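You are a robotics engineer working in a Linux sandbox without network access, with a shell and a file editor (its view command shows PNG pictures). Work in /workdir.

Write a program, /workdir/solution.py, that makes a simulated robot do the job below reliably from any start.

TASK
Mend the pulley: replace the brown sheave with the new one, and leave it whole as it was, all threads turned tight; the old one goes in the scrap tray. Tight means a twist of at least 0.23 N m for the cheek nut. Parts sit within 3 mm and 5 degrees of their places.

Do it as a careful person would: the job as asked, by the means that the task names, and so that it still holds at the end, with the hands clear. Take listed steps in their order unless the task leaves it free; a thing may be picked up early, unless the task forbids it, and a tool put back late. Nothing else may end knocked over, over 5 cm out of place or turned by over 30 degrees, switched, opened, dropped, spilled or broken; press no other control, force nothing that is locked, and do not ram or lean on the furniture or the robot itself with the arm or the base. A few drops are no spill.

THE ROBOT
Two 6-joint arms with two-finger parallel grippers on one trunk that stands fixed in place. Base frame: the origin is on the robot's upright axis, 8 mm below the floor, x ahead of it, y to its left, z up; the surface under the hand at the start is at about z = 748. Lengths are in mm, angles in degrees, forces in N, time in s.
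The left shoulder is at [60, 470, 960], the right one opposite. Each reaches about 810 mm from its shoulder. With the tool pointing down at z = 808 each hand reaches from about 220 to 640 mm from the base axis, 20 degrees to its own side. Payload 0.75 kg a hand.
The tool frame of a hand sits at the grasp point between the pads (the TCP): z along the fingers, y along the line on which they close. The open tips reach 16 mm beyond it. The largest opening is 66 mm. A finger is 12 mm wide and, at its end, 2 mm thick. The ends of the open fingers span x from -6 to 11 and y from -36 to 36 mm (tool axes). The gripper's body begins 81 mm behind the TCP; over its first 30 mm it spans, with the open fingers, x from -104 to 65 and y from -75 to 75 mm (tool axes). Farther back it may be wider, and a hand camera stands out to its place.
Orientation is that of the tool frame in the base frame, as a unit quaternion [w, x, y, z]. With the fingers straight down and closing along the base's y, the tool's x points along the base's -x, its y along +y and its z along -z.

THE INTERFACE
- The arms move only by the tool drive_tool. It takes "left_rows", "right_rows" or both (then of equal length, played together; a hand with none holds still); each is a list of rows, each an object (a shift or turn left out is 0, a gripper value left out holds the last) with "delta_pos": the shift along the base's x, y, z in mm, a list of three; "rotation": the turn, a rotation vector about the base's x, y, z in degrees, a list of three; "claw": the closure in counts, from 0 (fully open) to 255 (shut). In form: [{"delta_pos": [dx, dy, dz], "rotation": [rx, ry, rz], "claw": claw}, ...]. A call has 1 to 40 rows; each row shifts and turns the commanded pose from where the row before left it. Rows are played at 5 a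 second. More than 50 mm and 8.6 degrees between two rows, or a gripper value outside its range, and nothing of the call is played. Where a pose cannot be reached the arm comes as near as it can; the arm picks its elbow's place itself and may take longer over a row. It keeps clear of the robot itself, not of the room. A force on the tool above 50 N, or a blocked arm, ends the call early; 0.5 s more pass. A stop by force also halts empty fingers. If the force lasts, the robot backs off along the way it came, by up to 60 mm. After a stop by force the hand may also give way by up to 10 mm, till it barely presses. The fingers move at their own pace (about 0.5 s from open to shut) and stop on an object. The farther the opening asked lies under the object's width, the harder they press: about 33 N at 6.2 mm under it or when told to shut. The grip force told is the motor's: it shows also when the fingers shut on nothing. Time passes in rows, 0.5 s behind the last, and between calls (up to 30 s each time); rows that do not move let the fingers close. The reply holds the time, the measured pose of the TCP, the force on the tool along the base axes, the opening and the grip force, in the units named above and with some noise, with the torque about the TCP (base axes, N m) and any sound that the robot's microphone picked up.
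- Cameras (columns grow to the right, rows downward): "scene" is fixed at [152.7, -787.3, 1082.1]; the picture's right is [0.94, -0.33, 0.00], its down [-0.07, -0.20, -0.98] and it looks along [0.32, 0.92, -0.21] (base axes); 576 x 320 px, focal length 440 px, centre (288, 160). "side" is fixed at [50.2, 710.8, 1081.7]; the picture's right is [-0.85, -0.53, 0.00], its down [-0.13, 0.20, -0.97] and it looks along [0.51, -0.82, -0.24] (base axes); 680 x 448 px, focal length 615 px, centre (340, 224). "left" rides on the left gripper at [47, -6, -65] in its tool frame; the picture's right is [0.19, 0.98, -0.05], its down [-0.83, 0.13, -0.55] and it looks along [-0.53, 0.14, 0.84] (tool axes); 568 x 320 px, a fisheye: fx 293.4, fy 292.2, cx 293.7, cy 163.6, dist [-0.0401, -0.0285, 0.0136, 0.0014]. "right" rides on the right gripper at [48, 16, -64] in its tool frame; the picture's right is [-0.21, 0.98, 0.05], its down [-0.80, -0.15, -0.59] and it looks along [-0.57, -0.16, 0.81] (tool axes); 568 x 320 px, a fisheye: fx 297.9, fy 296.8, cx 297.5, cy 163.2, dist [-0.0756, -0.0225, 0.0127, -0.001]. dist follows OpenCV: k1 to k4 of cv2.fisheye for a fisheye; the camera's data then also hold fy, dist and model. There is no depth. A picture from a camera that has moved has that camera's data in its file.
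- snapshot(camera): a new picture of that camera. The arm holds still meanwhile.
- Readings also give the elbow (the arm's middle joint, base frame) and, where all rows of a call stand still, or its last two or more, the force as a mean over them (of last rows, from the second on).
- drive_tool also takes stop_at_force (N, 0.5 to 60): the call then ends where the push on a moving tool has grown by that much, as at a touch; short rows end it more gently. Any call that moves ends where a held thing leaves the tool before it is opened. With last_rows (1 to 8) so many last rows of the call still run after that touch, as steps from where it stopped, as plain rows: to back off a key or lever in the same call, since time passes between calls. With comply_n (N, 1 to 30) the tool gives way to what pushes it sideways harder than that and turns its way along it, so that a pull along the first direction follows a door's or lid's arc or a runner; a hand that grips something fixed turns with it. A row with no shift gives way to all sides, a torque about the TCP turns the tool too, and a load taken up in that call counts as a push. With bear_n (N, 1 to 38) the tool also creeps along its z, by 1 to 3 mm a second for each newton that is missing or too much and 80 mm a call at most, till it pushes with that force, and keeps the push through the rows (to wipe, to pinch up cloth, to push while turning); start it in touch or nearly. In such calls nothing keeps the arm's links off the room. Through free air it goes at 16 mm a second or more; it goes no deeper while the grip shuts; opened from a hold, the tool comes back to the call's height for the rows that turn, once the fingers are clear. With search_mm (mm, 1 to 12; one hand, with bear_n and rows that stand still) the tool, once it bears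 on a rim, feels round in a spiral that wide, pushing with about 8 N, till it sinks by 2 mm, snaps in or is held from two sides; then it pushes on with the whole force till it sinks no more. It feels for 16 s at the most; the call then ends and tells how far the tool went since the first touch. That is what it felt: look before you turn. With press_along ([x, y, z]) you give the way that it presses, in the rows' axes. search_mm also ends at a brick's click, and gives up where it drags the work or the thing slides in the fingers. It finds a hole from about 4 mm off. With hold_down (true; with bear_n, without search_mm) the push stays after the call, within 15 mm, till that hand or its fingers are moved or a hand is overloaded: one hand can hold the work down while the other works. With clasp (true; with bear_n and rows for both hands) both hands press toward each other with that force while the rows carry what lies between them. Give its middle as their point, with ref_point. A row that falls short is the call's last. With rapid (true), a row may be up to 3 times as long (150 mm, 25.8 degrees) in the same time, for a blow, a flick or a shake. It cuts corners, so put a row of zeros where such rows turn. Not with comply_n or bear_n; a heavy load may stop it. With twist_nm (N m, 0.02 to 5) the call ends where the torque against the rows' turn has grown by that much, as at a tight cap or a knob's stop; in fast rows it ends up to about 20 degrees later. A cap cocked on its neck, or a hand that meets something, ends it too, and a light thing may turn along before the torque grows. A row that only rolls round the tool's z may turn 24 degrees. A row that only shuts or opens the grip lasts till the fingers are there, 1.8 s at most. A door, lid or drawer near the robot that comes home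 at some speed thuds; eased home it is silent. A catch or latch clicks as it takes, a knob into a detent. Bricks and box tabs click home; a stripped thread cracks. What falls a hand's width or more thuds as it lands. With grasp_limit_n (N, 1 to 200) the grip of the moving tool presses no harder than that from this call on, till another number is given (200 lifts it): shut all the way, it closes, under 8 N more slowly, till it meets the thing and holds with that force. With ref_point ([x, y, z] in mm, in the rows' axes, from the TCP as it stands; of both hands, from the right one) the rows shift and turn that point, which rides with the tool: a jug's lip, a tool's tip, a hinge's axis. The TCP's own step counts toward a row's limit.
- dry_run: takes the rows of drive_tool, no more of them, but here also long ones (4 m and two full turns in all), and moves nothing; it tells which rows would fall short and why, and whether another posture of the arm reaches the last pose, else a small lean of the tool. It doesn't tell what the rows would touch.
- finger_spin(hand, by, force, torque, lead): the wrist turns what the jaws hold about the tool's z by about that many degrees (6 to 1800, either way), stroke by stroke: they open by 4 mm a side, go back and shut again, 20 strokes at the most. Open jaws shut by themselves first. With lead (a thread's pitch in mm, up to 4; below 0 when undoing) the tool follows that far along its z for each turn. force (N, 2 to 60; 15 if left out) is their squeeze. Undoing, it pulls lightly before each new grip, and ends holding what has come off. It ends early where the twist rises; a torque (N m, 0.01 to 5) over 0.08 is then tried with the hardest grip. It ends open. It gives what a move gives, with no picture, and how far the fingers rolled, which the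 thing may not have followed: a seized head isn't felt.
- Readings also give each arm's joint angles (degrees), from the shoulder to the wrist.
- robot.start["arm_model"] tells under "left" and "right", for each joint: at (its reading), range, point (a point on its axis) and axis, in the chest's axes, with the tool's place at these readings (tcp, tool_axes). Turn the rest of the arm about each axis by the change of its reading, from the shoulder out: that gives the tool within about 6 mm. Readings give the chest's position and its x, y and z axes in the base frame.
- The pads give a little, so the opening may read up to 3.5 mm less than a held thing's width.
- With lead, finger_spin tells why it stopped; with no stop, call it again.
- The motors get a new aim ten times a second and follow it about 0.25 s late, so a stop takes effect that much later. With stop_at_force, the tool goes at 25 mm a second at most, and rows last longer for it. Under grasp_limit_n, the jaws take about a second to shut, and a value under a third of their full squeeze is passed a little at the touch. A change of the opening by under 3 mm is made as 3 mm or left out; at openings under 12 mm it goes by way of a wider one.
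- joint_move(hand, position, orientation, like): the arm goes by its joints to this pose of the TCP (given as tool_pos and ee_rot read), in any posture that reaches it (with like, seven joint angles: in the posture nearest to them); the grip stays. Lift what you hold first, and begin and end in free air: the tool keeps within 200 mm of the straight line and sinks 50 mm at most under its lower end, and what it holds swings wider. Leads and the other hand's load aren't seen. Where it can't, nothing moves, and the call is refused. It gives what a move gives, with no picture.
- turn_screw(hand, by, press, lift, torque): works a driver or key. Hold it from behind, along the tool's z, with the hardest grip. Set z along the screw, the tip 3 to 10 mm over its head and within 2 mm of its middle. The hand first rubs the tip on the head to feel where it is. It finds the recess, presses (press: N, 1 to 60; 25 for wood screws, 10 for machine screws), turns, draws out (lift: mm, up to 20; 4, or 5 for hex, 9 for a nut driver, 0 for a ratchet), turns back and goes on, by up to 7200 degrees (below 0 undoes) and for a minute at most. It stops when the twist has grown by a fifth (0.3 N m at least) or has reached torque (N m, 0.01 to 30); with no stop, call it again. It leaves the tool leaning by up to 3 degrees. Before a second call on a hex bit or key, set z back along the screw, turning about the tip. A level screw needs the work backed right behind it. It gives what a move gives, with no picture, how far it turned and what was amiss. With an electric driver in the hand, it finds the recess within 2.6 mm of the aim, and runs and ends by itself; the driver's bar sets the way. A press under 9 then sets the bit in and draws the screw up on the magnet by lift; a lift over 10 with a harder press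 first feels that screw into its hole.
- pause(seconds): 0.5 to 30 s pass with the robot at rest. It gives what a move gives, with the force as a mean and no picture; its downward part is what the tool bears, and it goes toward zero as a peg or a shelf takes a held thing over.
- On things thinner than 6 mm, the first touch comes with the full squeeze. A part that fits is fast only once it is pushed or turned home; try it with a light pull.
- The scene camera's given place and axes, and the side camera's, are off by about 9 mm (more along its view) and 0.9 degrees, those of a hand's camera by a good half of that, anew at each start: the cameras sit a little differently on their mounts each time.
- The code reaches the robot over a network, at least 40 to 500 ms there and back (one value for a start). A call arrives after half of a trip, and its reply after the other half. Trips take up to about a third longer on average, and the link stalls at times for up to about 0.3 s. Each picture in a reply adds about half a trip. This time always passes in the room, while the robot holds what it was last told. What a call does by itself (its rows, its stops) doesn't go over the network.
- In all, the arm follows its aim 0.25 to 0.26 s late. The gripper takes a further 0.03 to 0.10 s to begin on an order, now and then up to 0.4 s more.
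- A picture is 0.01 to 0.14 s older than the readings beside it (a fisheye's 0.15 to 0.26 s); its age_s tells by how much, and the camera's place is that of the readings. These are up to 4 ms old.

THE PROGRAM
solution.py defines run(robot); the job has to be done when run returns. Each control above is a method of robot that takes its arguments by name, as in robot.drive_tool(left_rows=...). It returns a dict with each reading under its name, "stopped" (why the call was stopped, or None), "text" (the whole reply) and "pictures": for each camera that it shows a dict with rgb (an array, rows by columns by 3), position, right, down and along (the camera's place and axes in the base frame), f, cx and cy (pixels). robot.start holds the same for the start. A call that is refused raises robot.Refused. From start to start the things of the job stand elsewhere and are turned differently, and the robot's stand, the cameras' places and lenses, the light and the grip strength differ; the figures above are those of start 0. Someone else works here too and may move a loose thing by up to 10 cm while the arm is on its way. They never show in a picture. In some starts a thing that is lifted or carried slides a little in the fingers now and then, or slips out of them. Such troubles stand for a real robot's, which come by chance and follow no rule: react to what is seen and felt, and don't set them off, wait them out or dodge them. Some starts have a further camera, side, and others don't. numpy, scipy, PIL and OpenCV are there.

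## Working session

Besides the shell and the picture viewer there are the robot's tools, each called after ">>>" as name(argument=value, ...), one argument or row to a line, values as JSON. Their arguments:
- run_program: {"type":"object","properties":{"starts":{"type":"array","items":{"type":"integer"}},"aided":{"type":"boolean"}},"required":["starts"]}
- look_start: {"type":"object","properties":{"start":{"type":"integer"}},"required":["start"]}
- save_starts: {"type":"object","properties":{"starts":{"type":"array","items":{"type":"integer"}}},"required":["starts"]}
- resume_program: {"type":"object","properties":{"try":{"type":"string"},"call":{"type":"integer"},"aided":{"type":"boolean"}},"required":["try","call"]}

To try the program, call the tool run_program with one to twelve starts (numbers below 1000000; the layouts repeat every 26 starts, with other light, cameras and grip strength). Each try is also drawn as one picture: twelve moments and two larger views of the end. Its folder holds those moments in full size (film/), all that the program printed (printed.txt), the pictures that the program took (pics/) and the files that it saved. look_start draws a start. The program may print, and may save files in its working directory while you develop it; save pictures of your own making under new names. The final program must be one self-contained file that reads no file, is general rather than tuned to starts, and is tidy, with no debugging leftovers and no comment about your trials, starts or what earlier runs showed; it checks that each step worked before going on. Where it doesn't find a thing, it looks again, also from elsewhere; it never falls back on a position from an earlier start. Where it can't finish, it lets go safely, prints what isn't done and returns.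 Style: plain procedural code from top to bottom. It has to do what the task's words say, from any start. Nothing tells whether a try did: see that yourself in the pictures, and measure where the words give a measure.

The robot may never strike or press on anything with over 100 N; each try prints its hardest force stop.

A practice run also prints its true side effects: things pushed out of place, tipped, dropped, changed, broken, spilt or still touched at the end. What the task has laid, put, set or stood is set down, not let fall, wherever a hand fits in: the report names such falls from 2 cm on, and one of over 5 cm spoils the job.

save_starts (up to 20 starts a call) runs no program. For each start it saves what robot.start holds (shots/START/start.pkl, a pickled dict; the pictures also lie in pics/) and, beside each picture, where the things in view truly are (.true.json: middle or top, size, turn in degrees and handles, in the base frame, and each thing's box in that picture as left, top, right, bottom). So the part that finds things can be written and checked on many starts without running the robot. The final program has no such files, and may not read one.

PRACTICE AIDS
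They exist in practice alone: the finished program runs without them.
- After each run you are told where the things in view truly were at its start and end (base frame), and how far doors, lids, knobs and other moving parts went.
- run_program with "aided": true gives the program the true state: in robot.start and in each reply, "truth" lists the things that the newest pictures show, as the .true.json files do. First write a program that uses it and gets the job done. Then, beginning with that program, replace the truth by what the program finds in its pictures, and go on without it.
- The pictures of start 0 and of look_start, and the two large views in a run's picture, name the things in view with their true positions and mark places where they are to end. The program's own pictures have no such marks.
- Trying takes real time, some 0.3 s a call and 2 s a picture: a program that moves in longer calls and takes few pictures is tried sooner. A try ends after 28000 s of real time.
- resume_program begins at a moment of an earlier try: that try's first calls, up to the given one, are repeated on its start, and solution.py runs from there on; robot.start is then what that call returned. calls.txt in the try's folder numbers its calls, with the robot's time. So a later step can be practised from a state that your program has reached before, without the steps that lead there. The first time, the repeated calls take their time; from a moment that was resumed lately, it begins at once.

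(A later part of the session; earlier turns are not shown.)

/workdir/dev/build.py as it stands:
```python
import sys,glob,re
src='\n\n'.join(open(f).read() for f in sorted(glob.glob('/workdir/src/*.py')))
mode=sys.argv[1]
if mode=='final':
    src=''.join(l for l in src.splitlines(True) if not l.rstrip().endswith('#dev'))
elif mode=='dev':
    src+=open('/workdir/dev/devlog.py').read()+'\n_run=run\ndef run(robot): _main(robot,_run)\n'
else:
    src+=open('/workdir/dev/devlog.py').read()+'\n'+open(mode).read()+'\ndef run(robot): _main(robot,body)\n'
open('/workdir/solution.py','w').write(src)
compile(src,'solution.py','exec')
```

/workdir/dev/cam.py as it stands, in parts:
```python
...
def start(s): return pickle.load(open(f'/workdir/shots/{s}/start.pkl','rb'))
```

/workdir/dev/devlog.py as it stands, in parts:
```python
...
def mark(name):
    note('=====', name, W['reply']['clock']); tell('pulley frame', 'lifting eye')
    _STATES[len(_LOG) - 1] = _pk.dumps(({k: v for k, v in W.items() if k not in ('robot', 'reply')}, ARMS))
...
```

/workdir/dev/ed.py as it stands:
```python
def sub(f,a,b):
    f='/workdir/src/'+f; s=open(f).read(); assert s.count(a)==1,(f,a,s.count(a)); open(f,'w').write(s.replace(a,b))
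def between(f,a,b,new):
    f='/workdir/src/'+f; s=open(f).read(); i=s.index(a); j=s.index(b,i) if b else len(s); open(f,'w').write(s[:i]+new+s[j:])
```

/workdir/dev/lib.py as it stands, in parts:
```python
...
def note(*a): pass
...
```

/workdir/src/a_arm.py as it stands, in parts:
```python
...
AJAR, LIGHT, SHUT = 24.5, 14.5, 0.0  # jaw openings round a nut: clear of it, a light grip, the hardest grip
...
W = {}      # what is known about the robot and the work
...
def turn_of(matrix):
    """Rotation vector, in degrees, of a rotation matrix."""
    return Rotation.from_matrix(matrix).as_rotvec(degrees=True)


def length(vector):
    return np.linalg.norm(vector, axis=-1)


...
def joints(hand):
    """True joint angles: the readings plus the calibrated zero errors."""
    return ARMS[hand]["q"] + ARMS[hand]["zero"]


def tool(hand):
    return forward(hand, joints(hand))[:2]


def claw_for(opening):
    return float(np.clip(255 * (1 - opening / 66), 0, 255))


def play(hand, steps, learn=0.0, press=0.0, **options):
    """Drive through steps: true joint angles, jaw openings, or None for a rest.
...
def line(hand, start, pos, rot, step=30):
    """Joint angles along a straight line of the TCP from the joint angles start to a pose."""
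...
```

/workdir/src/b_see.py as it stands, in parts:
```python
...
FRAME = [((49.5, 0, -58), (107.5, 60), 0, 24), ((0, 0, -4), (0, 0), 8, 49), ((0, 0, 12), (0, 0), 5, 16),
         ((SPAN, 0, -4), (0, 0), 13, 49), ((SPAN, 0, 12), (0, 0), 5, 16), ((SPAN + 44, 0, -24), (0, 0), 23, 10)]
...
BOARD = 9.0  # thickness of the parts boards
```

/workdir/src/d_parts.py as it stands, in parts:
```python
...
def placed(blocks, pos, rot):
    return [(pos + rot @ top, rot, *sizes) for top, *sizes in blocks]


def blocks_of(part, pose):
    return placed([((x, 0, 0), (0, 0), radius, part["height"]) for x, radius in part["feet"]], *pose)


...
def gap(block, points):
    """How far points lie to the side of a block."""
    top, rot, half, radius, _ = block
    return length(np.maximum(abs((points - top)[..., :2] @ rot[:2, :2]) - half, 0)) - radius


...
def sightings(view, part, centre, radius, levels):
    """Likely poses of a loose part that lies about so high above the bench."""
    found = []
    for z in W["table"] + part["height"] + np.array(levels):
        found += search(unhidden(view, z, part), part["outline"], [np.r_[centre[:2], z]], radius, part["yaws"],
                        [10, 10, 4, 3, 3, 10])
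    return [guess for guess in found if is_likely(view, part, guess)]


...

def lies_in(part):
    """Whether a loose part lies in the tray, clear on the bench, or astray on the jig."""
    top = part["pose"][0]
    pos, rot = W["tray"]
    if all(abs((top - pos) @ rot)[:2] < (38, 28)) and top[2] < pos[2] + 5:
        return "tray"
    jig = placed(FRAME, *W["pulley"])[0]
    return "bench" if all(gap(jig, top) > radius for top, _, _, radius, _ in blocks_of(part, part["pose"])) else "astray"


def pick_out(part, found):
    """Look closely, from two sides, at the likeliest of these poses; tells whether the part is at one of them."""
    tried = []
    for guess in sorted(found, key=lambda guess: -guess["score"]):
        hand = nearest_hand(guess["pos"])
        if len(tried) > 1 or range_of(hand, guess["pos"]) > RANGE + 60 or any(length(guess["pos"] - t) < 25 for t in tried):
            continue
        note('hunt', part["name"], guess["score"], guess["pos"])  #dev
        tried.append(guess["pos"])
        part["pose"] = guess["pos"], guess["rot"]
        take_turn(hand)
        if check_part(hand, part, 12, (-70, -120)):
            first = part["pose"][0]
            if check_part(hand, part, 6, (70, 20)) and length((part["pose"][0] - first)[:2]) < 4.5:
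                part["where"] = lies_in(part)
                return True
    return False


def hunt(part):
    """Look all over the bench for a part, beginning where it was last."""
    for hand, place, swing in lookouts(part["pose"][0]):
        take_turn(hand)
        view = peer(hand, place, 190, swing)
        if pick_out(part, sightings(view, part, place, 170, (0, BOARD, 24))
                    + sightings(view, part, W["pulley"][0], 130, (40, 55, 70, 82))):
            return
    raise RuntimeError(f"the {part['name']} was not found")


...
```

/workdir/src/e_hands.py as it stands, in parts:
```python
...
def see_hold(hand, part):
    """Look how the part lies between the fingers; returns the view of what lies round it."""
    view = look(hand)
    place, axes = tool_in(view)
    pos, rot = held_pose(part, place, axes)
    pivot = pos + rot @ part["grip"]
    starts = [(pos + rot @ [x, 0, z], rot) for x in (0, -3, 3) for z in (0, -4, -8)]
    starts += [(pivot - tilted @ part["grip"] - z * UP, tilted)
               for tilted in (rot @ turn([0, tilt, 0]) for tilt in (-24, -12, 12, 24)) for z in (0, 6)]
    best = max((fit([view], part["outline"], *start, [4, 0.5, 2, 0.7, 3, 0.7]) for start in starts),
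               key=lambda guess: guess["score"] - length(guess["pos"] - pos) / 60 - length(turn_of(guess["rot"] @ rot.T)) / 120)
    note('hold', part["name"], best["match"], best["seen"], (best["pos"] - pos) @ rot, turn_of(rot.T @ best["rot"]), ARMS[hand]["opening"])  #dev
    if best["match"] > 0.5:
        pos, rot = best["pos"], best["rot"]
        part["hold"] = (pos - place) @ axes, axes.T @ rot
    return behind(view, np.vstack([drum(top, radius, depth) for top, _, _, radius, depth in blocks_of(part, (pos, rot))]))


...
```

View /workdir/runs/029_start1016/film.png

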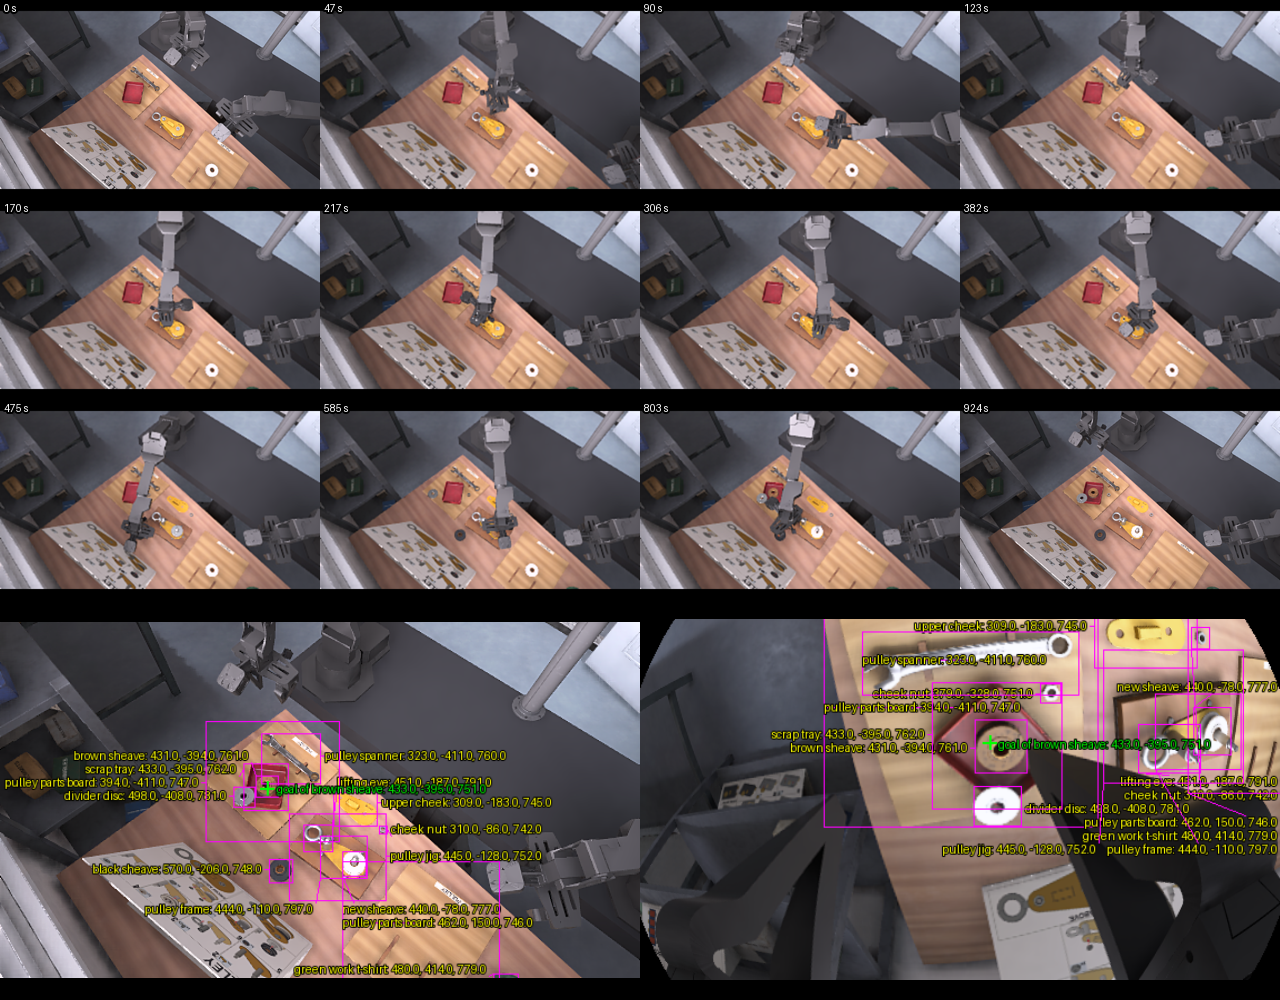

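```bash
cd /workdir; ls runs/029_start1016/pics | wc -l; ls runs/029_start1016/pics | grep png | tail -80 | tr '\n' ' '; cat dev/sheet.py; cat dev/devlog.py
```

```text
250
201_right.png 210_right.png 212_right.png 224_right.png 238_right.png 240_right.png 242_right.png 253_right.png 265_right.png 267_right.png 283_right.png 285_right.png 287_right.png 289_right.png 292_right.png 294_right.png 296_right.png 299_right.png 310_right.png 319_right.png 321_right.png 323_right.png 325_right.png 334_right.png 351_right.png 354_left.png 359_left.png 368_left.png 382_left.png 385_right.png 387_right.png 390_right.png 401_right.png 429_right.png 432_right.png 434_right.png 437_right.png 440_right.png 451_right.png 453_right.png 455_right.png 457_right.png 459_right.png 462_right.png 464_right.png 466_right.png 468_right.png 470_right.png 472_right.png 474_right.png 476_right.png 478_right.png 480_right.png 483_right.png 485_right.png 487_right.png 489_right.png 491_right.png 494_left.png 497_right.png 499_right.png 502_left.png 506_right.png 508_right.png 511_left.png 513_left.png 515_left.png 517_left.png 519_left.png 521_left.png 523_left.png 525_left.png 528_left.png 530_left.png 532_left.png 534_left.png 536_left.png 538_left.png 540_left.png 542_left.png import cv2,numpy as np,sys,glob
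def sheet(files,out,cols=3,scale=1.0,crop=None,label=True):
    ims=[]
    for f in files:
        im=cv2.imread(f) if isinstance(f,str) else f
        if crop: im=im[crop[1]:crop[3],crop[0]:crop[2]]
        im=cv2.resize(im,None,fx=scale,fy=scale,interpolation=cv2.INTER_CUBIC if scale>=1 else cv2.INTER_AREA)
        if label and isinstance(f,str): cv2.putText(im,f.split('/')[-1][:-4],(3,14),0,0.5,(0,255,255),1)
        ims.append(im)
    h=max(i.shape[0] for i in ims);w=max(i.shape[1] for i in ims)
    rows=(len(ims)+cols-1)//cols
    S=np.zeros((rows*h,cols*w,3),np.uint8)
    for k,i in enumerate(ims): S[k//cols*h:k//cols*h+i.shape[0],k%cols*w:k%cols*w+i.shape[1]]=i
    cv2.imwrite(out,S)
if __name__=='__main__':
    sheet(sys.argv[4:],sys.argv[1],int(sys.argv[2]),float(sys.argv[3]))

# ================= development harness
import pickle as _pk, time as _time, traceback as _tb, types as _ty
np.set_printoptions(suppress=True, linewidth=220, precision=2)
_LOG = []; _OUT = []
def _f(x):
    if isinstance(x, (tuple, list)): return '(' + ' '.join(map(_f, x)) + ')'
    return ' '.join(str(np.round(x, 2) if isinstance(x, (float, np.floating, np.ndarray)) else x).split())
def note(*a):
    _OUT.append(f"[{len(_LOG)-1}] " + ' '.join(map(_f, a)))
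_STATES = {}
def mark(name):
    note('=====', name, W['reply']['clock']); tell('pulley frame', 'lifting eye')
    _STATES[len(_LOG) - 1] = _pk.dumps(({k: v for k, v in W.items() if k not in ('robot', 'reply')}, ARMS))
def truth(name, r=None):
    if r is None: r = [l[2] for l in _LOG if l[2].get('truth')][-1]
    return [t for t in r['truth'] if t['name'] == name]
def tell(*names):
    if not _LOG[0][2].get('truth'): return
    for n in names: note('   truth', n, [(t['centre'], t['yaw'], t['tilt']) for t in truth(n)])
def _wrap(robot):
    w = _ty.SimpleNamespace(start=robot.start, Refused=robot.Refused)
    _LOG.append(('start', {}, robot.start))
    def mk(n):
        def f(**kw):
            r = getattr(robot, n)(**kw); _LOG.append((n, kw, r))
            ex = {k: v for k, v in r.items() if not any(s in k for s in ('_tool_pos', '_ee_rot', '_wrist_force', '_torque', '_opening', '_grasp_force', '_joint angles', '_elbow', 'chest', 'clock', 'text', 'pictures', 'truth', 'joints allow', 'mean force', 'taken', 'stops so far', 'stopped in row')) and v is not None}
            if ex: note('  !!', n, str(ex)[:150])
            return r
        return f
    for n in ('drive_tool', 'snapshot', 'finger_spin', 'pause', 'joint_move', 'dry_run'): setattr(w, n, mk(n))
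    return w
def _main(robot, fn):
    t = _time.time()
    try: fn(_wrap(robot))
    except Exception:
        note('CRASH', _tb.format_exc()[-700:]); print('CRASH', _tb.format_exc()[-120:])
    finally:
        note('real time', _time.time() - t)
        _pk.dump(_LOG, open('log.pkl', 'wb')); _pk.dump(_STATES, open('states.pkl', 'wb')); open('out.txt', 'w').write('\n'.join(_OUT) + '\n')
```

```bash
cd /workdir && cat > /tmp/sl.py <<'EOF'
import glob,re,numpy as np
for f in sorted(glob.glob('runs/01[56]_*/out.txt')+glob.glob('runs/02[27]_*/out.txt')):
    L=open(f).read().splitlines()
    ev=[]
    cur=None
    for l in L:
        m=re.match(r'\[(\d+)\] take (.*?) (left|right) \[(.*?)\] ([\d.]+) lean ([\d.]+)',l)
        if m: cur=m.group(2); miss=m.group(4).split()[2]; lean=m.group(6)
        m=re.match(r'\[(\d+)\] hold (.*?) ([\d.]+) ([\d.]+) \[(.*?)\] \[(.*?)\]',l)
        if m:
            d=np.array(m.group(5).split(),float); r=np.array(m.group(6).split(),float)
            if np.linalg.norm(d)>2.2 or np.linalg.norm(r)>4: ev.append(f"{m.group(2)[-7:]}:{d[0]:.0f},{d[2]:.0f}/{np.linalg.norm(r):.0f}")
        if 'left the tool' in l: ev.append(f'LOST {cur[-7:]}({miss},{lean})')
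    print(f[5:-8],' '.join(ev))
EOF
python3 /tmp/sl.py | cut -c1-260
```

```text
015_start52 r cheek:1,-6/5
015_start53  sheave:2,-6/9  sheave:3,-1/5  sheave:1,-7/9
015_start54 LOST divider(0.5,15.0)  sheave:0,-9/1  sheave:-2,1/2 divider:1,1/5 LOST r cheek(0.4,0.0) LOST sheaves(-0.3,0.0) LOST the eye(-0.9,0.0)
015_start56 divider:-1,2/1  sheave:2,-2/2 sheaves:3,-1/0
015_start58 LOST divider(-1.2,0.0)
015_start59  sheave:-3,0/0 divider:3,-2/1
015_start62  sheave:3,-1/1
015_start63 the eye:-1,2/3  sheave:-1,-4/0
015_start66 LOST r cheek(-0.8,0.0)  sheave:1,-6/0
015_start69  sheave:-3,-1/2  sheave:3,-1/0
015_start72 the eye:-2,2/2 LOST divider(-1.4,12.0) the eye:1,0/4
015_start76  sheave:3,-0/0 LOST the eye(0.2,12.0)
016_start53 
016_start55  sheave:1,-4/1  sheave:2,-0/0
016_start56  sheave:3,-1/3
016_start57  sheave:2,-2/2  sheave:-3,-1/1 sheaves:-1,0/5
016_start59 divider:-2,1/1
016_start60 sheaves:-1,-3/1 LOST divider(0.5,0.0) divider:2,-1/1
016_start61 the eye:0,-1/4 divider:2,-2/2  sheave:1,-6/1 divider:3,-2/1  sheave:2,-7/2 r cheek:-2,4/5
016_start62  sheave:2,-1/1  sheave:2,-1/0  sheave:2,-1/1
016_start64  sheave:-2,1/2
016_start67  sheave:-2,1/3
016_start68 sheaves:1,3/2  sheave:1,-4/1  sheave:2,-2/1 sheaves:1,2/1
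016_start70 
022_start101  sheave:3,-1/1 divider:2,-3/1 sheaves:2,-2/4
022_start104  sheave:2,-1/0 sheaves:3,-4/3
022_start107 LOST r cheek(-0.5,6.0)  sheave:-0,-5/1
022_start111  sheave:-1,-5/2  sheave:-2,-5/0
022_start120 
022_start125 sheaves:-2,2/1
022_start127 r cheek:2,-1/1  sheave:2,-2/0
022_start129 LOST divider(-0.8,9.0) r cheek:-1,-4/5
022_start130 divider:-1,-2/1 LOST divider(-0.9,9.0) LOST divider(0.5,6.0)
022_start146 
022_start153 r cheek:2,-1/1 divider:1,-2/0
022_start5 LOST divider(1.3,3.0) divider:3,-1/1  sheave:-2,1/2
027_start222 
027_start302  sheave:-2,-2/0 divider:2,-2/2  sheave:3,-4/2 r cheek:-3,0/1
027_start304  sheave:2,-0/1
027_start305 sheaves:0,2/1  sheave:-3,1/0 r cheek:-1,-4/2
027_start306 
027_start331  sheave:-2,-0/0 divider:-2,-2/1
027_start336  sheave:2,-6/2
027_start337 
027_start343  sheave:-2,-2/1  sheave:-0,-4/2
027_start344 
027_start350  sheave:2,2/2
027_start359 r cheek:-0,-3/3
```

```bash
cd /workdir && P=runs/029_start1016/pics; python3 dev/sheet.py view/a.png 3 0.9 $P/437_right.png $P/440_right.png $P/457_right.png $P/459_right.png $P/462_right.png $P/464_right.png $P/466_right.png $P/468_right.png $P/470_right.png $P/472_right.png $P/474_right.png $P/476_right.png; cat $P/457_right.json | head -c 600; grep -n '"depth"' dev/src_bak1/b_see.py dev/src_bak2/b_see.py | head; cat dev/lib.py; cat dev/t7.py
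```

```text
{"position": [406.9, -283.4, 996.4], "right": [0.7538, 0.6544, 0.0583], "down": [0.5283, -0.6564, 0.5386], "along": [0.3908, -0.3753, -0.8405], "f": 286.8, "cx": 283.3, "cy": 162.1, "fy": 285.6, "dist": [-0.0333, -0.0293, 0.0132, -0.0004], "model": "fisheye", "age_s": 0.213}dev/src_bak2/b_see.py:268:            "height": 8, "grip": (0, 0, -4), "depth": 3.0, "width": 17, "open": 28, "period": 60},
dev/src_bak2/b_see.py:271:              "height": 4, "grip": (40, 0, 5.5), "depth": 4.3, "width": 16, "open": 32, "period": 180},
dev/src_bak2/b_see.py:273:               "height": 20, "grip": (0, 0, -10), "depth": 8.5, "width": 56, "open": 66, "period": 15},
dev/src_bak2/b_see.py:275:                "height": 8, "grip": (0, 0, -4), "depth": 3.2, "width": 56, "open": 66, "period": 15},
dev/src_bak2/b_see.py:276:    "eye": {"outline": circle(23, -29, 40, 44), "grip": (44, 0, -29), "depth": 7.0, "open": 66, "period": 180}}
# load src as a namespace for offline work
import glob,pickle,types,sys,json
sys.path.insert(0,'/workdir/dev')
exec(compile('\n\n'.join(open(f).read() for f in sorted(glob.glob('/workdir/src/*.py'))),'src','exec'))
from sheet import sheet
from tab import truth as truth0
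np.set_printoptions(suppress=True,linewidth=220,precision=2)
def note(*a): pass
def tell(*a): pass
def load_start(s):
    st=pickle.load(open(f'/workdir/shots/{s}/start.pkl','rb'));set_up(types.SimpleNamespace(start=st))
    return [make_view(h,st['pictures'][h]) for h in ARMS],{n:t for (n,c),t in truth0(s).items()}
def load_run(run):
    L=pickle.load(open(f'/workdir/runs/{run}/log.pkl','rb'));set_up(types.SimpleNamespace(start=L[0][2]))
    for h in ARMS: make_view(h,L[0][2]['pictures'][h])
    return L
def view_at(L,i):
    while L[i][0]!='snapshot': i+=1
    j=i
    while L[j][0]=='snapshot': j-=1
    take_readings(L[j][2]);h=L[i][1]['camera'];v=make_view(h,L[i][2]['pictures'][h]);v['truth']=L[i][2].get('truth');v['i']=i
    return v
def draw(v,items=(),sc=2,mask=False,text=None):
    im=v['rgb'][...,::-1].copy()
    if mask: im[...,2]=np.where(v['open']>.5,im[...,2],im[...,2]//2+100)
    im=cv2.resize(im,None,fx=sc,fy=sc,interpolation=cv2.INTER_CUBIC)
    for k,(o,pos,rot) in enumerate(items):
        for u in project(v,pos+o[:,:3]@rot.T,camera(v)): cv2.circle(im,tuple(((u+.5)*sc-.5).round().astype(int)),1,[(0,255,0),(255,0,255),(255,255,0),(0,0,255)][k%4],-1)
    if text is not None: cv2.putText(im,str(text),(3,14),0,.5,(0,255,255),1)
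    return im
def show(ims,cols=2,**k): sheet(ims,'/workdir/view/a.png',cols,**k)
def use_cal(s):
    C,pos,rot=pickle.load(open('/workdir/dev/cal.pkl','rb'))[s]
    for h in ARMS: ARMS[h]['zero'],ARMS[h]['skew']=C[h]
    return pos,rot
def rect(v,pos,rot,r,s,marks=()):
    g=np.arange(-r,r,1/s);P=np.stack(np.meshgrid(g,-g,[0]),-1)[:,:,0]
    im=np.ascontiguousarray(cv2.remap(v['rgb'],project(v,pos+P@rot.T,camera(v)).astype(np.float32),None,cv2.INTER_CUBIC)[...,::-1])
    for m in marks:
        for p in ring(m,12): cv2.circle(im,(int(round((p[0]+r)*s)),int(round((r-p[1])*s))),1,(0,255,0),-1)
    return im
def at(run,i,_c={}):
    """view of snapshot i with the state of the last mark before it"""
    if _c.get('run')!=run: _c.clear(); _c.update(run=run,L=load_run(run),S=pickle.load(open(f'/workdir/runs/{run}/states.pkl','rb')))
    S=_c['S']; k=max([k for k in S if k<=i] or [min(S)]); w,a=pickle.loads(S[k]); W.update(w); ARMS.update(a)
    return view_at(_c['L'],i)
def part_named(n): return [p for p in W['parts'] if n in p['name']][0]
def body(robot):
    global put
    _put = put
    rng = np.random.default_rng(int(robot.start["pictures"]["left"]["rgb"].sum()))
    done = set()
    def put(hand, part, goal, where):
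        key = part["name"], where
        if key not in done and rng.random() < {"cheek": .6, "divider": .7, "sheave": 0, "nut": 0}[part["kind"]]:
            pos, axes = tool(hand)
            to = np.r_[goal[0][:2], pos[2]]
            way = line(hand, joints(hand), to, axes, 25)
            k = 0 if rng.random() < .15 else int(rng.uniform(0, 1) * len(way))
            note('DROP', part["name"], where, k, len(way))
            play(hand, way[:k] + [part["width"] + 3.0])
            play(hand, [None, SHUT, None])
        done.add(key)
        return _put(hand, part, goal, where)
    _run(robot)
    mark('over')
_run = run
```

View /workdir/view/a.png

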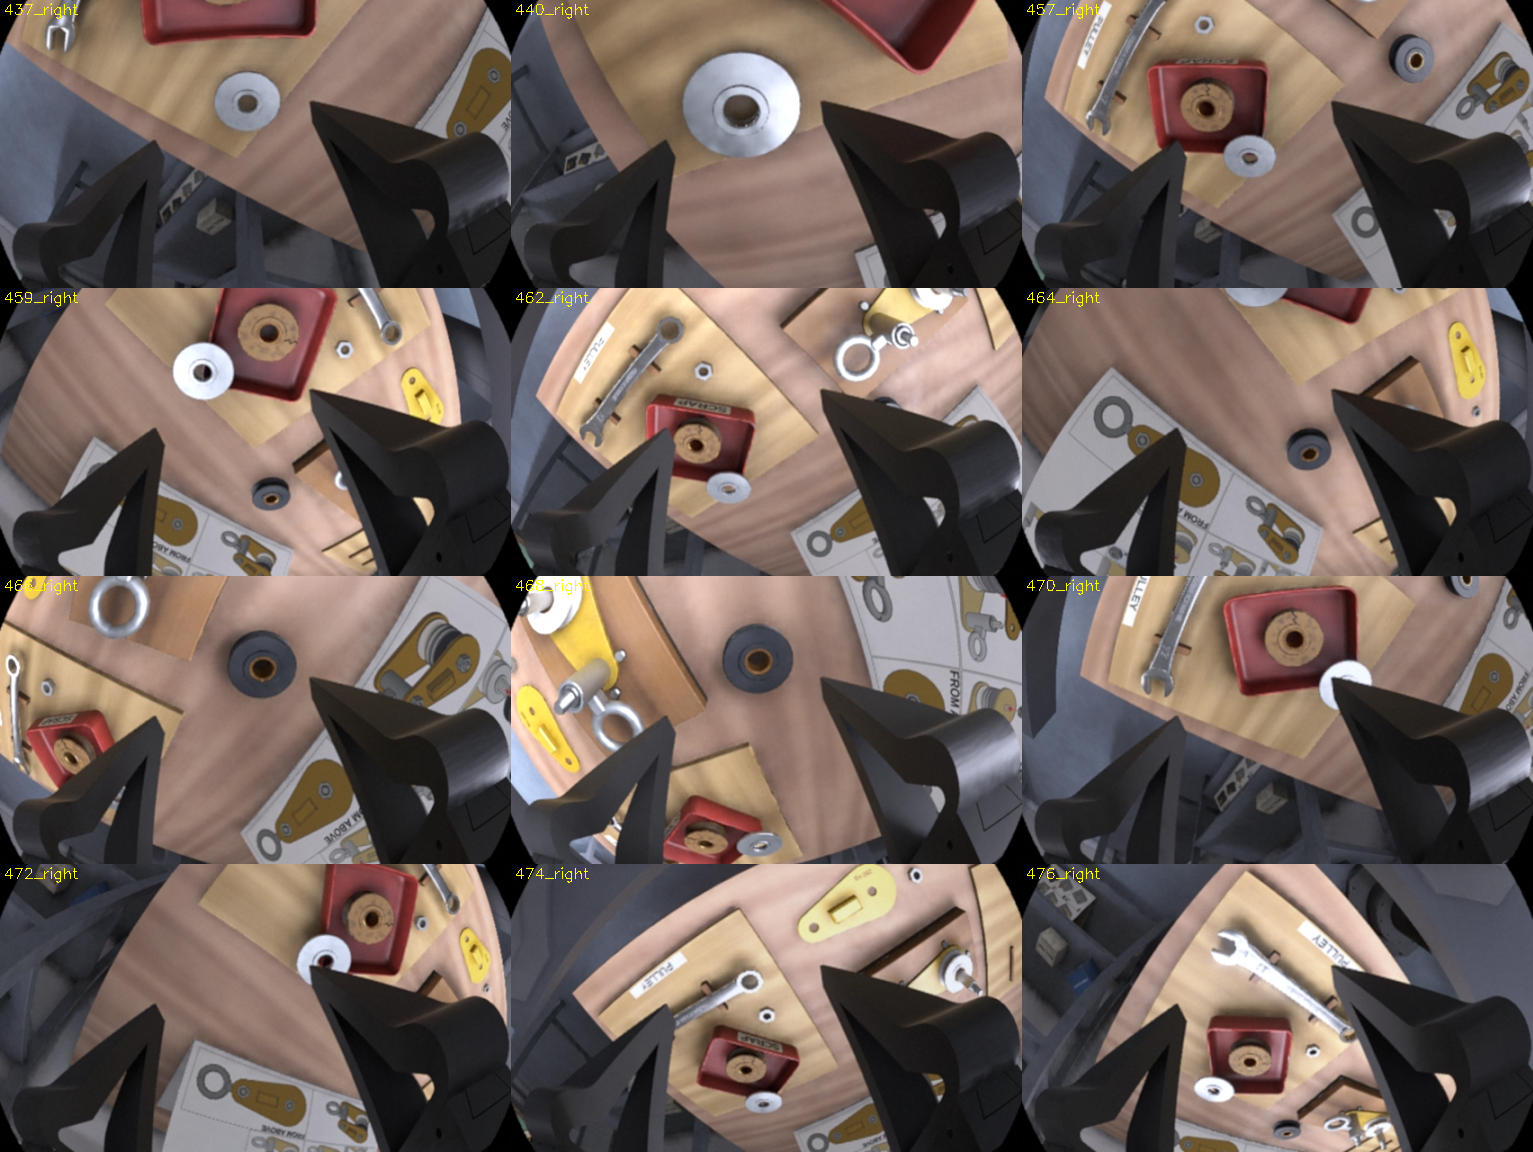

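```bash
cd /workdir && python3 - <<'EOF'
import sys
sys.path.insert(0,'dev')
from ed import *
sub('d_parts.py','''                        [10, 10, 4, 3, 3, 10])
    return [guess''','''                        [10, 10, 4, 3, 3, 10], count=6)
    return [guess''')
sub('d_parts.py','sightings(view, part, place, 170, (0, BOARD, 24))','sightings(view, part, place, 170, (0, BOARD, 17, 24, 31, 38))')
between('d_parts.py','def lies_in(part):','def pick_out(part, found):','''def lies_in(part):
    """Whether a loose part lies in the tray, clear on the bench, or astray on the jig or on something else."""
    top = part["pose"][0]
    pos, rot = W["tray"]
    if all(abs((top - pos) @ rot)[:2] < (38, 28)) and top[2] < pos[2] + 5:
        return "tray"
    jig = placed(FRAME, *W["pulley"])[0]
    clear = all(gap(jig, foot) > radius for foot, _, _, radius, _ in blocks_of(part, part["pose"]))
    return "bench" if clear and top[2] - part["height"] < W["table"] + BOARD + 5 else "astray"


''')
sub('e_hands.py','''               key=lambda guess: guess["score"] - length(guess["pos"] - pos) / 60 - length(turn_of(guess["rot"] @ rot.T)) / 120)
''','''               key=lambda g: g["score"] - length(g["pos"] - pos) / 60 - length(turn_of(g["rot"] @ rot.T)) / 120)
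''')
EOF
diff -r dev/src_bak10 src
cat > dev/t8.py <<'EOF'
def body(robot):
    global put, bring, tighten
    _put, _bring = put, bring
    rng = np.random.default_rng(int(robot.start["pictures"]["left"]["rgb"].sum()))
    count = {"n": 0, "last": False}
    def put(hand, part, goal, where):
        drop = not count["last"] and rng.random() < {"cheek": .6, "divider": .9, "sheave": 0, "nut": 0}[part["kind"]]
        count["last"] = drop and rng.random() < .7
        if drop:
            pos, axes = tool(hand)
            way = line(hand, joints(hand), np.r_[goal[0][:2], pos[2]], axes, 35)
            k = 0 if rng.random() < .1 else int(rng.uniform(0, 1) * len(way))
            count["n"] += 1
            note('DROP', part["name"], where, k, len(way))
            _drive = W["robot"].drive_tool
            def drive(**kw):
                rows = kw[hand + "_rows"]
                rows[min(k, len(rows) - 1)] = dict(rows[min(k, len(rows) - 1)], claw=claw_for(part["width"] + 3.0))
                return _drive(**kw)
            W["robot"].drive_tool = drive
            play(hand, way[:k + 2])
            W["robot"].drive_tool = _drive
            play(hand, [None, SHUT, None])
        return _put(hand, part, goal, where)
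    def bring(part, aim):
        if part["kind"] == "divider":
            for _ in range(2):
                _bring(part, aim)
                if aim == "bench": W["clutter"][length((W["places"] - part["pose"][0])[..., :2]) < 25] += 0.03
                _bring(part, "bench" if aim == "pulley" else "pulley")
                mark('loop')
        _bring(part, aim)
    def tighten(nut):
        raise RuntimeError("test over after %d drops" % count["n"])
    _run(robot)
    print("drops", count["n"])
    mark('over')
_run = run
EOF
python3 dev/build.py dev/t8.py; df -h . | tail -1
```

```text
diff -r dev/src_bak10/d_parts.py src/d_parts.py
108c108
<                         [10, 10, 4, 3, 3, 10])
---
>                         [10, 10, 4, 3, 3, 10], count=6)
179c179
<     """Whether a loose part lies in the tray, clear on the bench, or astray on the jig."""
---
>     """Whether a loose part lies in the tray, clear on the bench, or astray on the jig or on something else."""
185c185,186
<     return "bench" if all(gap(jig, top) > radius for top, _, _, radius, _ in blocks_of(part, part["pose"])) else "astray"
---
>     clear = all(gap(jig, foot) > radius for foot, _, _, radius, _ in blocks_of(part, part["pose"]))
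>     return "bench" if clear and top[2] - part["height"] < W["table"] + BOARD + 5 else "astray"
212c213
<         if pick_out(part, sightings(view, part, place, 170, (0, BOARD, 24))
---
>         if pick_out(part, sightings(view, part, place, 170, (0, BOARD, 17, 24, 31, 38))
diff -r dev/src_bak10/e_hands.py src/e_hands.py
66c66
<                key=lambda guess: guess["score"] - length(guess["pos"] - pos) / 60 - length(turn_of(guess["rot"] @ rot.T)) / 120)
---
>                key=lambda g: g["score"] - length(g["pos"] - pos) / 60 - length(turn_of(g["rot"] @ rot.T)) / 120)
/dev/vda        252G   20G   63G  24% /
```

>>> run_program(
  starts=[1016,1015,401,403,405,407,409,410,412,420,423,424],
  aided=true,
)

```text
start 1016: the program ran to its end; ended at 1424 s after 790 calls; force stops 0; side effects: wj pulley cheek was dropped, not set down; picture: runs/030_start1016/film.png
truly, at the start (base frame, mm): new sheave middle [465.0, 155.0, 757.0], turned 66.0 degrees; divider disc middle [440.0, -78.0, 791.0], turned -84.0 degrees; black sheave middle [440.0, -78.0, 805.0], turned -84.0 degrees; lifting eye middle [451.0, -187.0, 791.0], turned -84.0 degrees; upper cheek middle [443.0, -111.0, 823.0], turned -84.0 degrees; cheek nut middle [440.0, -78.0, 826.0], turned 147.0 degrees; cheek nut middle [448.0, -158.0, 825.0], turned 108.0 degrees; brown sheave middle [440.0, -78.0, 777.0], turned -84.0 degrees; pulley scrap top [430.0, -395.0, 751.0], turned -145.0 degrees; pulley parts board middle [462.0, 150.0, 746.0], turned -87.0 degrees; pulley frame middle [443.0, -111.0, 797.0], turned -84.0 degrees; pulley jig middle [445.0, -128.0, 752.0], turned -84.0 degrees; pulley spanner middle [323.0, -411.0, 760.0], turned -90.0 degrees; scrap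 tray middle [430.0, -395.0, 762.0], turned -145.0 degrees; pulley parts board middle [394.0, -411.0, 747.0], turned -90.0 degrees; green work t-shirt middle [479.0, 415.0, 779.0], its own corners (two of the hem, then the upper outer ends) [[347.0, 469.0, 739.0], [481.0, 433.0, 739.0], [387.0, 345.0, 740.0], [416.0, 499.0, 739.0]], the middle of its top edge [617.0, 394.0, 747.0], 13% lying open
truly, at the end (base frame, mm): new sheave middle [439.0, -79.0, 777.0], turned 59.0 degrees; divider disc middle [368.0, -128.0, 754.0], turned -113.0 degrees; black sheave middle [570.0, -209.0, 748.0], turned -108.0 degrees; lifting eye middle [451.0, -188.0, 791.0], turned -85.0 degrees; upper cheek middle [325.0, -151.0, 745.0], turned -49.0 degrees; cheek nut middle [379.0, -328.0, 751.0], turned -124.0 degrees; cheek nut middle [329.0, 2.0, 742.0], turned -84.0 degrees; brown sheave middle [432.0, -394.0, 761.0], turned -160.0 degrees; pulley scrap top [431.0, -395.0, 751.0], turned -145.0 degrees; pulley spanner middle [323.0, -411.0, 760.0], turned -90.0 degrees; pulley parts board middle [394.0, -411.0, 747.0], turned -90.0 degrees; scrap tray middle [431.0, -395.0, 762.0], turned -145.0 degrees; pulley parts board middle [462.0, 149.0, 746.0], turned -87.0 degrees; green work t-shirt middle [479.0, 415.0, 779.0], its own corners (two of the hem, then the upper outer ends) [[347.0, 469.0, 739.0], [481.0, 433.0, 739.0], [387.0, 345.0, 740.0], [416.0, 499.0, 739.0]], the middle of its top edge [617.0, 394.0, 747.0], 13% lying open; pulley frame middle [443.0, -111.0, 797.0], turned -84.0 degrees; pulley jig middle [445.0, -128.0, 752.0], turned -84.0 degrees
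The upper cheek slipped from the fingers.
The upper cheek is not where it should be; searching for it.
The divider slipped from the fingers.
The divider is not where it should be; searching for it.
The divider slipped from the fingers.
The divider is not where it should be; searching for it.
The divider slipped from the fingers.
The divider is not where it should be; searching for it.
The divider slipped from the fingers.
The divider is not where it should be; searching for it.
The divider slipped from the fingers.
The divider is not where it should be; searching for it.
The new sheave is not where it should be; searching for it.
The divider slipped from the fingers.
The divider is not where it should be; searching for it.
The divider slipped from the fingers.
The divider is not where it should be; searching for it.
Not finished: the divider was not found. Still to do: build the pulley up with the new sheave; tighten the nuts; line up the lifting eye.
drops 7

start 1015: the program ran to its end; ended at 1061 s after 461 calls; force stops 2, the hardest at 51 N; side effects: wj pulley frame was pushed out of place; wj pulley nut1 was turned back after it was tightened; picture: runs/030_start1015/film.png
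truly, at the start (base frame, mm): new sheave middle [322.0, 237.0, 766.0], turned -140.0 degrees; divider disc middle [441.0, 37.0, 800.0], turned -71.0 degrees; black sheave middle [441.0, 37.0, 814.0], turned -71.0 degrees; lifting eye middle [477.0, -67.0, 800.0], turned -71.0 degrees; upper cheek middle [452.0, 6.0, 832.0], turned -71.0 degrees; cheek nut middle [441.0, 37.0, 833.0], turned -71.0 degrees; cheek nut middle [467.0, -39.0, 833.0], turned -71.0 degrees; brown sheave middle [441.0, 37.0, 786.0], turned -71.0 degrees; pulley scrap top [462.0, -272.0, 760.0], turned 20.0 degrees; pulley frame middle [452.0, 6.0, 806.0], turned -71.0 degrees; pulley jig middle [458.0, -10.0, 761.0], turned -71.0 degrees; pulley parts board middle [438.0, 251.0, 755.0], turned -87.0 degrees; pulley spanner middle [360.0, -306.0, 768.0], turned -84.0 degrees; scrap tray middle [462.0, -272.0, 771.0], turned 20.0 degrees; pulley parts board middle [430.0, -299.0, 756.0], turned -84.0 degrees; leaflet middle [734.0, 39.0, 879.0], turned -87.0 degrees
truly, at the end (base frame, mm): new sheave middle [322.0, 238.0, 766.0], turned -140.0 degrees; divider disc middle [338.0, 112.0, 783.0], turned -3.0 degrees; black sheave middle [338.0, 108.0, 796.0], turned -3.0 degrees; lifting eye middle [439.0, 128.0, 786.0], turned 45.0 degrees; upper cheek middle [371.0, 102.0, 813.0], turned -3.0 degrees; cheek nut middle [339.0, 102.0, 822.0], turned -28.0 degrees; cheek nut middle [342.0, -65.0, 751.0], turned -90.0 degrees; brown sheave middle [338.0, 115.0, 769.0], turned -2.0 degrees; pulley scrap top [462.0, -272.0, 760.0], turned 20.0 degrees; pulley frame middle [371.0, 109.0, 788.0], turned -3.0 degrees; pulley spanner middle [360.0, -306.0, 768.0], turned -84.0 degrees; pulley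 parts board middle [438.0, 253.0, 755.0], turned -87.0 degrees; pulley parts board middle [430.0, -299.0, 756.0], turned -84.0 degrees; scrap tray middle [462.0, -272.0, 771.0], turned 20.0 degrees; pulley jig middle [466.0, -2.0, 761.0], turned -74.0 degrees; green work t-shirt middle [454.0, 524.0, 788.0], its own corners (two of the hem, then the upper outer ends) [[318.0, 569.0, 748.0], [454.0, 542.0, 748.0], [368.0, 448.0, 749.0], [385.0, 603.0, 748.0]], the middle of its top edge [593.0, 514.0, 756.0], 13% lying open
The nut over the sheaves is not where it should be; searching for it.
The nut over the sheaves slipped from the fingers.
The nut over the sheaves is not where it should be; searching for it.
Not finished: the nut over the sheaves was not found. Still to do: take the pulley apart; put the brown sheave in the scrap tray; build the pulley up with the new sheave; tighten the nuts; line up the lifting eye.
drops 0

start 401: the program ran to its end; ended at 1440 s after 879 calls; force stops 0; side effects: none; picture: runs/030_start401/film.png
truly, at the start (base frame, mm): new sheave middle [302.0, 214.0, 762.0], turned -134.0 degrees; divider disc middle [430.0, 148.0, 796.0], turned -88.0 degrees; black sheave middle [430.0, 148.0, 810.0], turned -88.0 degrees; lifting eye middle [434.0, 38.0, 796.0], turned -88.0 degrees; upper cheek middle [431.0, 115.0, 828.0], turned -88.0 degrees; cheek nut middle [430.0, 148.0, 830.0], turned -143.0 degrees; cheek nut middle [433.0, 68.0, 832.0], turned 168.0 degrees; brown sheave middle [430.0, 148.0, 782.0], turned -88.0 degrees; pulley scrap top [474.0, -199.0, 756.0], turned 170.0 degrees; pulley spanner middle [367.0, -218.0, 765.0], turned -85.0 degrees; pulley frame middle [431.0, 115.0,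 802.0], turned -88.0 degrees; scrap tray middle [474.0, -199.0, 767.0], turned 170.0 degrees; pulley parts board middle [437.0, -212.0, 752.0], turned -85.0 degrees; pulley jig middle [432.0, 98.0, 757.0], turned -88.0 degrees; pulley parts board middle [397.0, 359.0, 751.0], turned -79.0 degrees
truly, at the end (base frame, mm): new sheave middle [429.0, 148.0, 782.0], turned -141.0 degrees; divider disc middle [502.0, 176.0, 760.0], turned 70.0 degrees; black sheave middle [303.0, 109.0, 753.0], turned -86.0 degrees; lifting eye middle [436.0, 39.0, 796.0], turned -86.0 degrees; upper cheek middle [377.0, 323.0, 759.0], turned -86.0 degrees; cheek nut middle [449.0, 283.0, 756.0], turned 63.0 degrees; cheek nut middle [336.0, 159.0, 747.0], turned -139.0 degrees; brown sheave middle [474.0, -197.0, 766.0], turned -139.0 degrees; pulley scrap top [474.0, -198.0, 756.0], turned 170.0 degrees; pulley spanner middle [367.0, -218.0, 765.0], turned -85.0 degrees; pulley parts board middle [437.0, -212.0, 752.0], turned -85.0 degrees; pulley parts board middle [397.0, 359.0, 751.0], turned -79.0 degrees; scrap tray middle [474.0, -198.0, 767.0], turned 170.0 degrees; green work t-shirt middle [387.0, 627.0, 784.0], its own corners (two of the hem, then the upper outer ends) [[249.0, 659.0, 745.0], [386.0, 645.0, 744.0], [308.0, 543.0, 746.0], [312.0, 699.0, 744.0]], the middle of its top edge [527.0, 629.0, 752.0], 13% lying open; pulley frame middle [431.0, 115.0, 802.0], turned -87.0 degrees; pulley jig middle [432.0, 98.0, 757.0], turned -88.0 degrees
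The upper cheek slipped from the fingers.
The upper cheek is not where it should be; searching for it.
The divider slipped from the fingers.
The divider is not where it should be; searching for it.
The divider slipped from the fingers.
The divider slipped from the fingers.
The divider is not where it should be; searching for it.
The divider slipped from the fingers.
The divider is not where it should be; searching for it.
The divider slipped from the fingers.
The divider is not where it should be; searching for it.
The divider slipped from the fingers.
The divider slipped from the fingers.
The divider is not where it should be; searching for it.
The divider slipped from the fingers.
The divider is not where it should be; searching for it.
Not finished: the divider was not found. Still to do: build the pulley up with the new sheave; tighten the nuts; line up the lifting eye.
drops 9

start 403: the program ran to its end; ended at 1708 s after 1018 calls; force stops 0; side effects: none; picture: runs/030_start403/film.png
truly, at the start (base frame, mm): new sheave middle [330.0, 248.0, 752.0], turned 120.0 degrees; divider disc middle [466.0, 31.0, 786.0], turned -91.0 degrees; black sheave middle [466.0, 31.0, 800.0], turned -91.0 degrees; lifting eye middle [465.0, -79.0, 786.0], turned -91.0 degrees; upper cheek middle [466.0, -2.0, 818.0], turned -91.0 degrees; cheek nut middle [466.0, 31.0, 819.0], turned -91.0 degrees; cheek nut middle [465.0, -49.0, 821.0], turned -164.0 degrees; brown sheave middle [466.0, 31.0, 772.0], turned -91.0 degrees; pulley scrap top [475.0, -284.0, 746.0], turned -45.0 degrees; pulley frame middle [466.0, -2.0, 792.0], turned -91.0 degrees; pulley jig middle [466.0, -19.0, 747.0], turned -91.0 degrees; pulley parts board middle [448.0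, 253.0, 741.0], turned -90.0 degrees; pulley spanner middle [354.0, -274.0, 755.0], turned -91.0 degrees; pulley parts board middle [424.0, -276.0, 742.0], turned -91.0 degrees; scrap tray middle [475.0, -284.0, 757.0], turned -45.0 degrees
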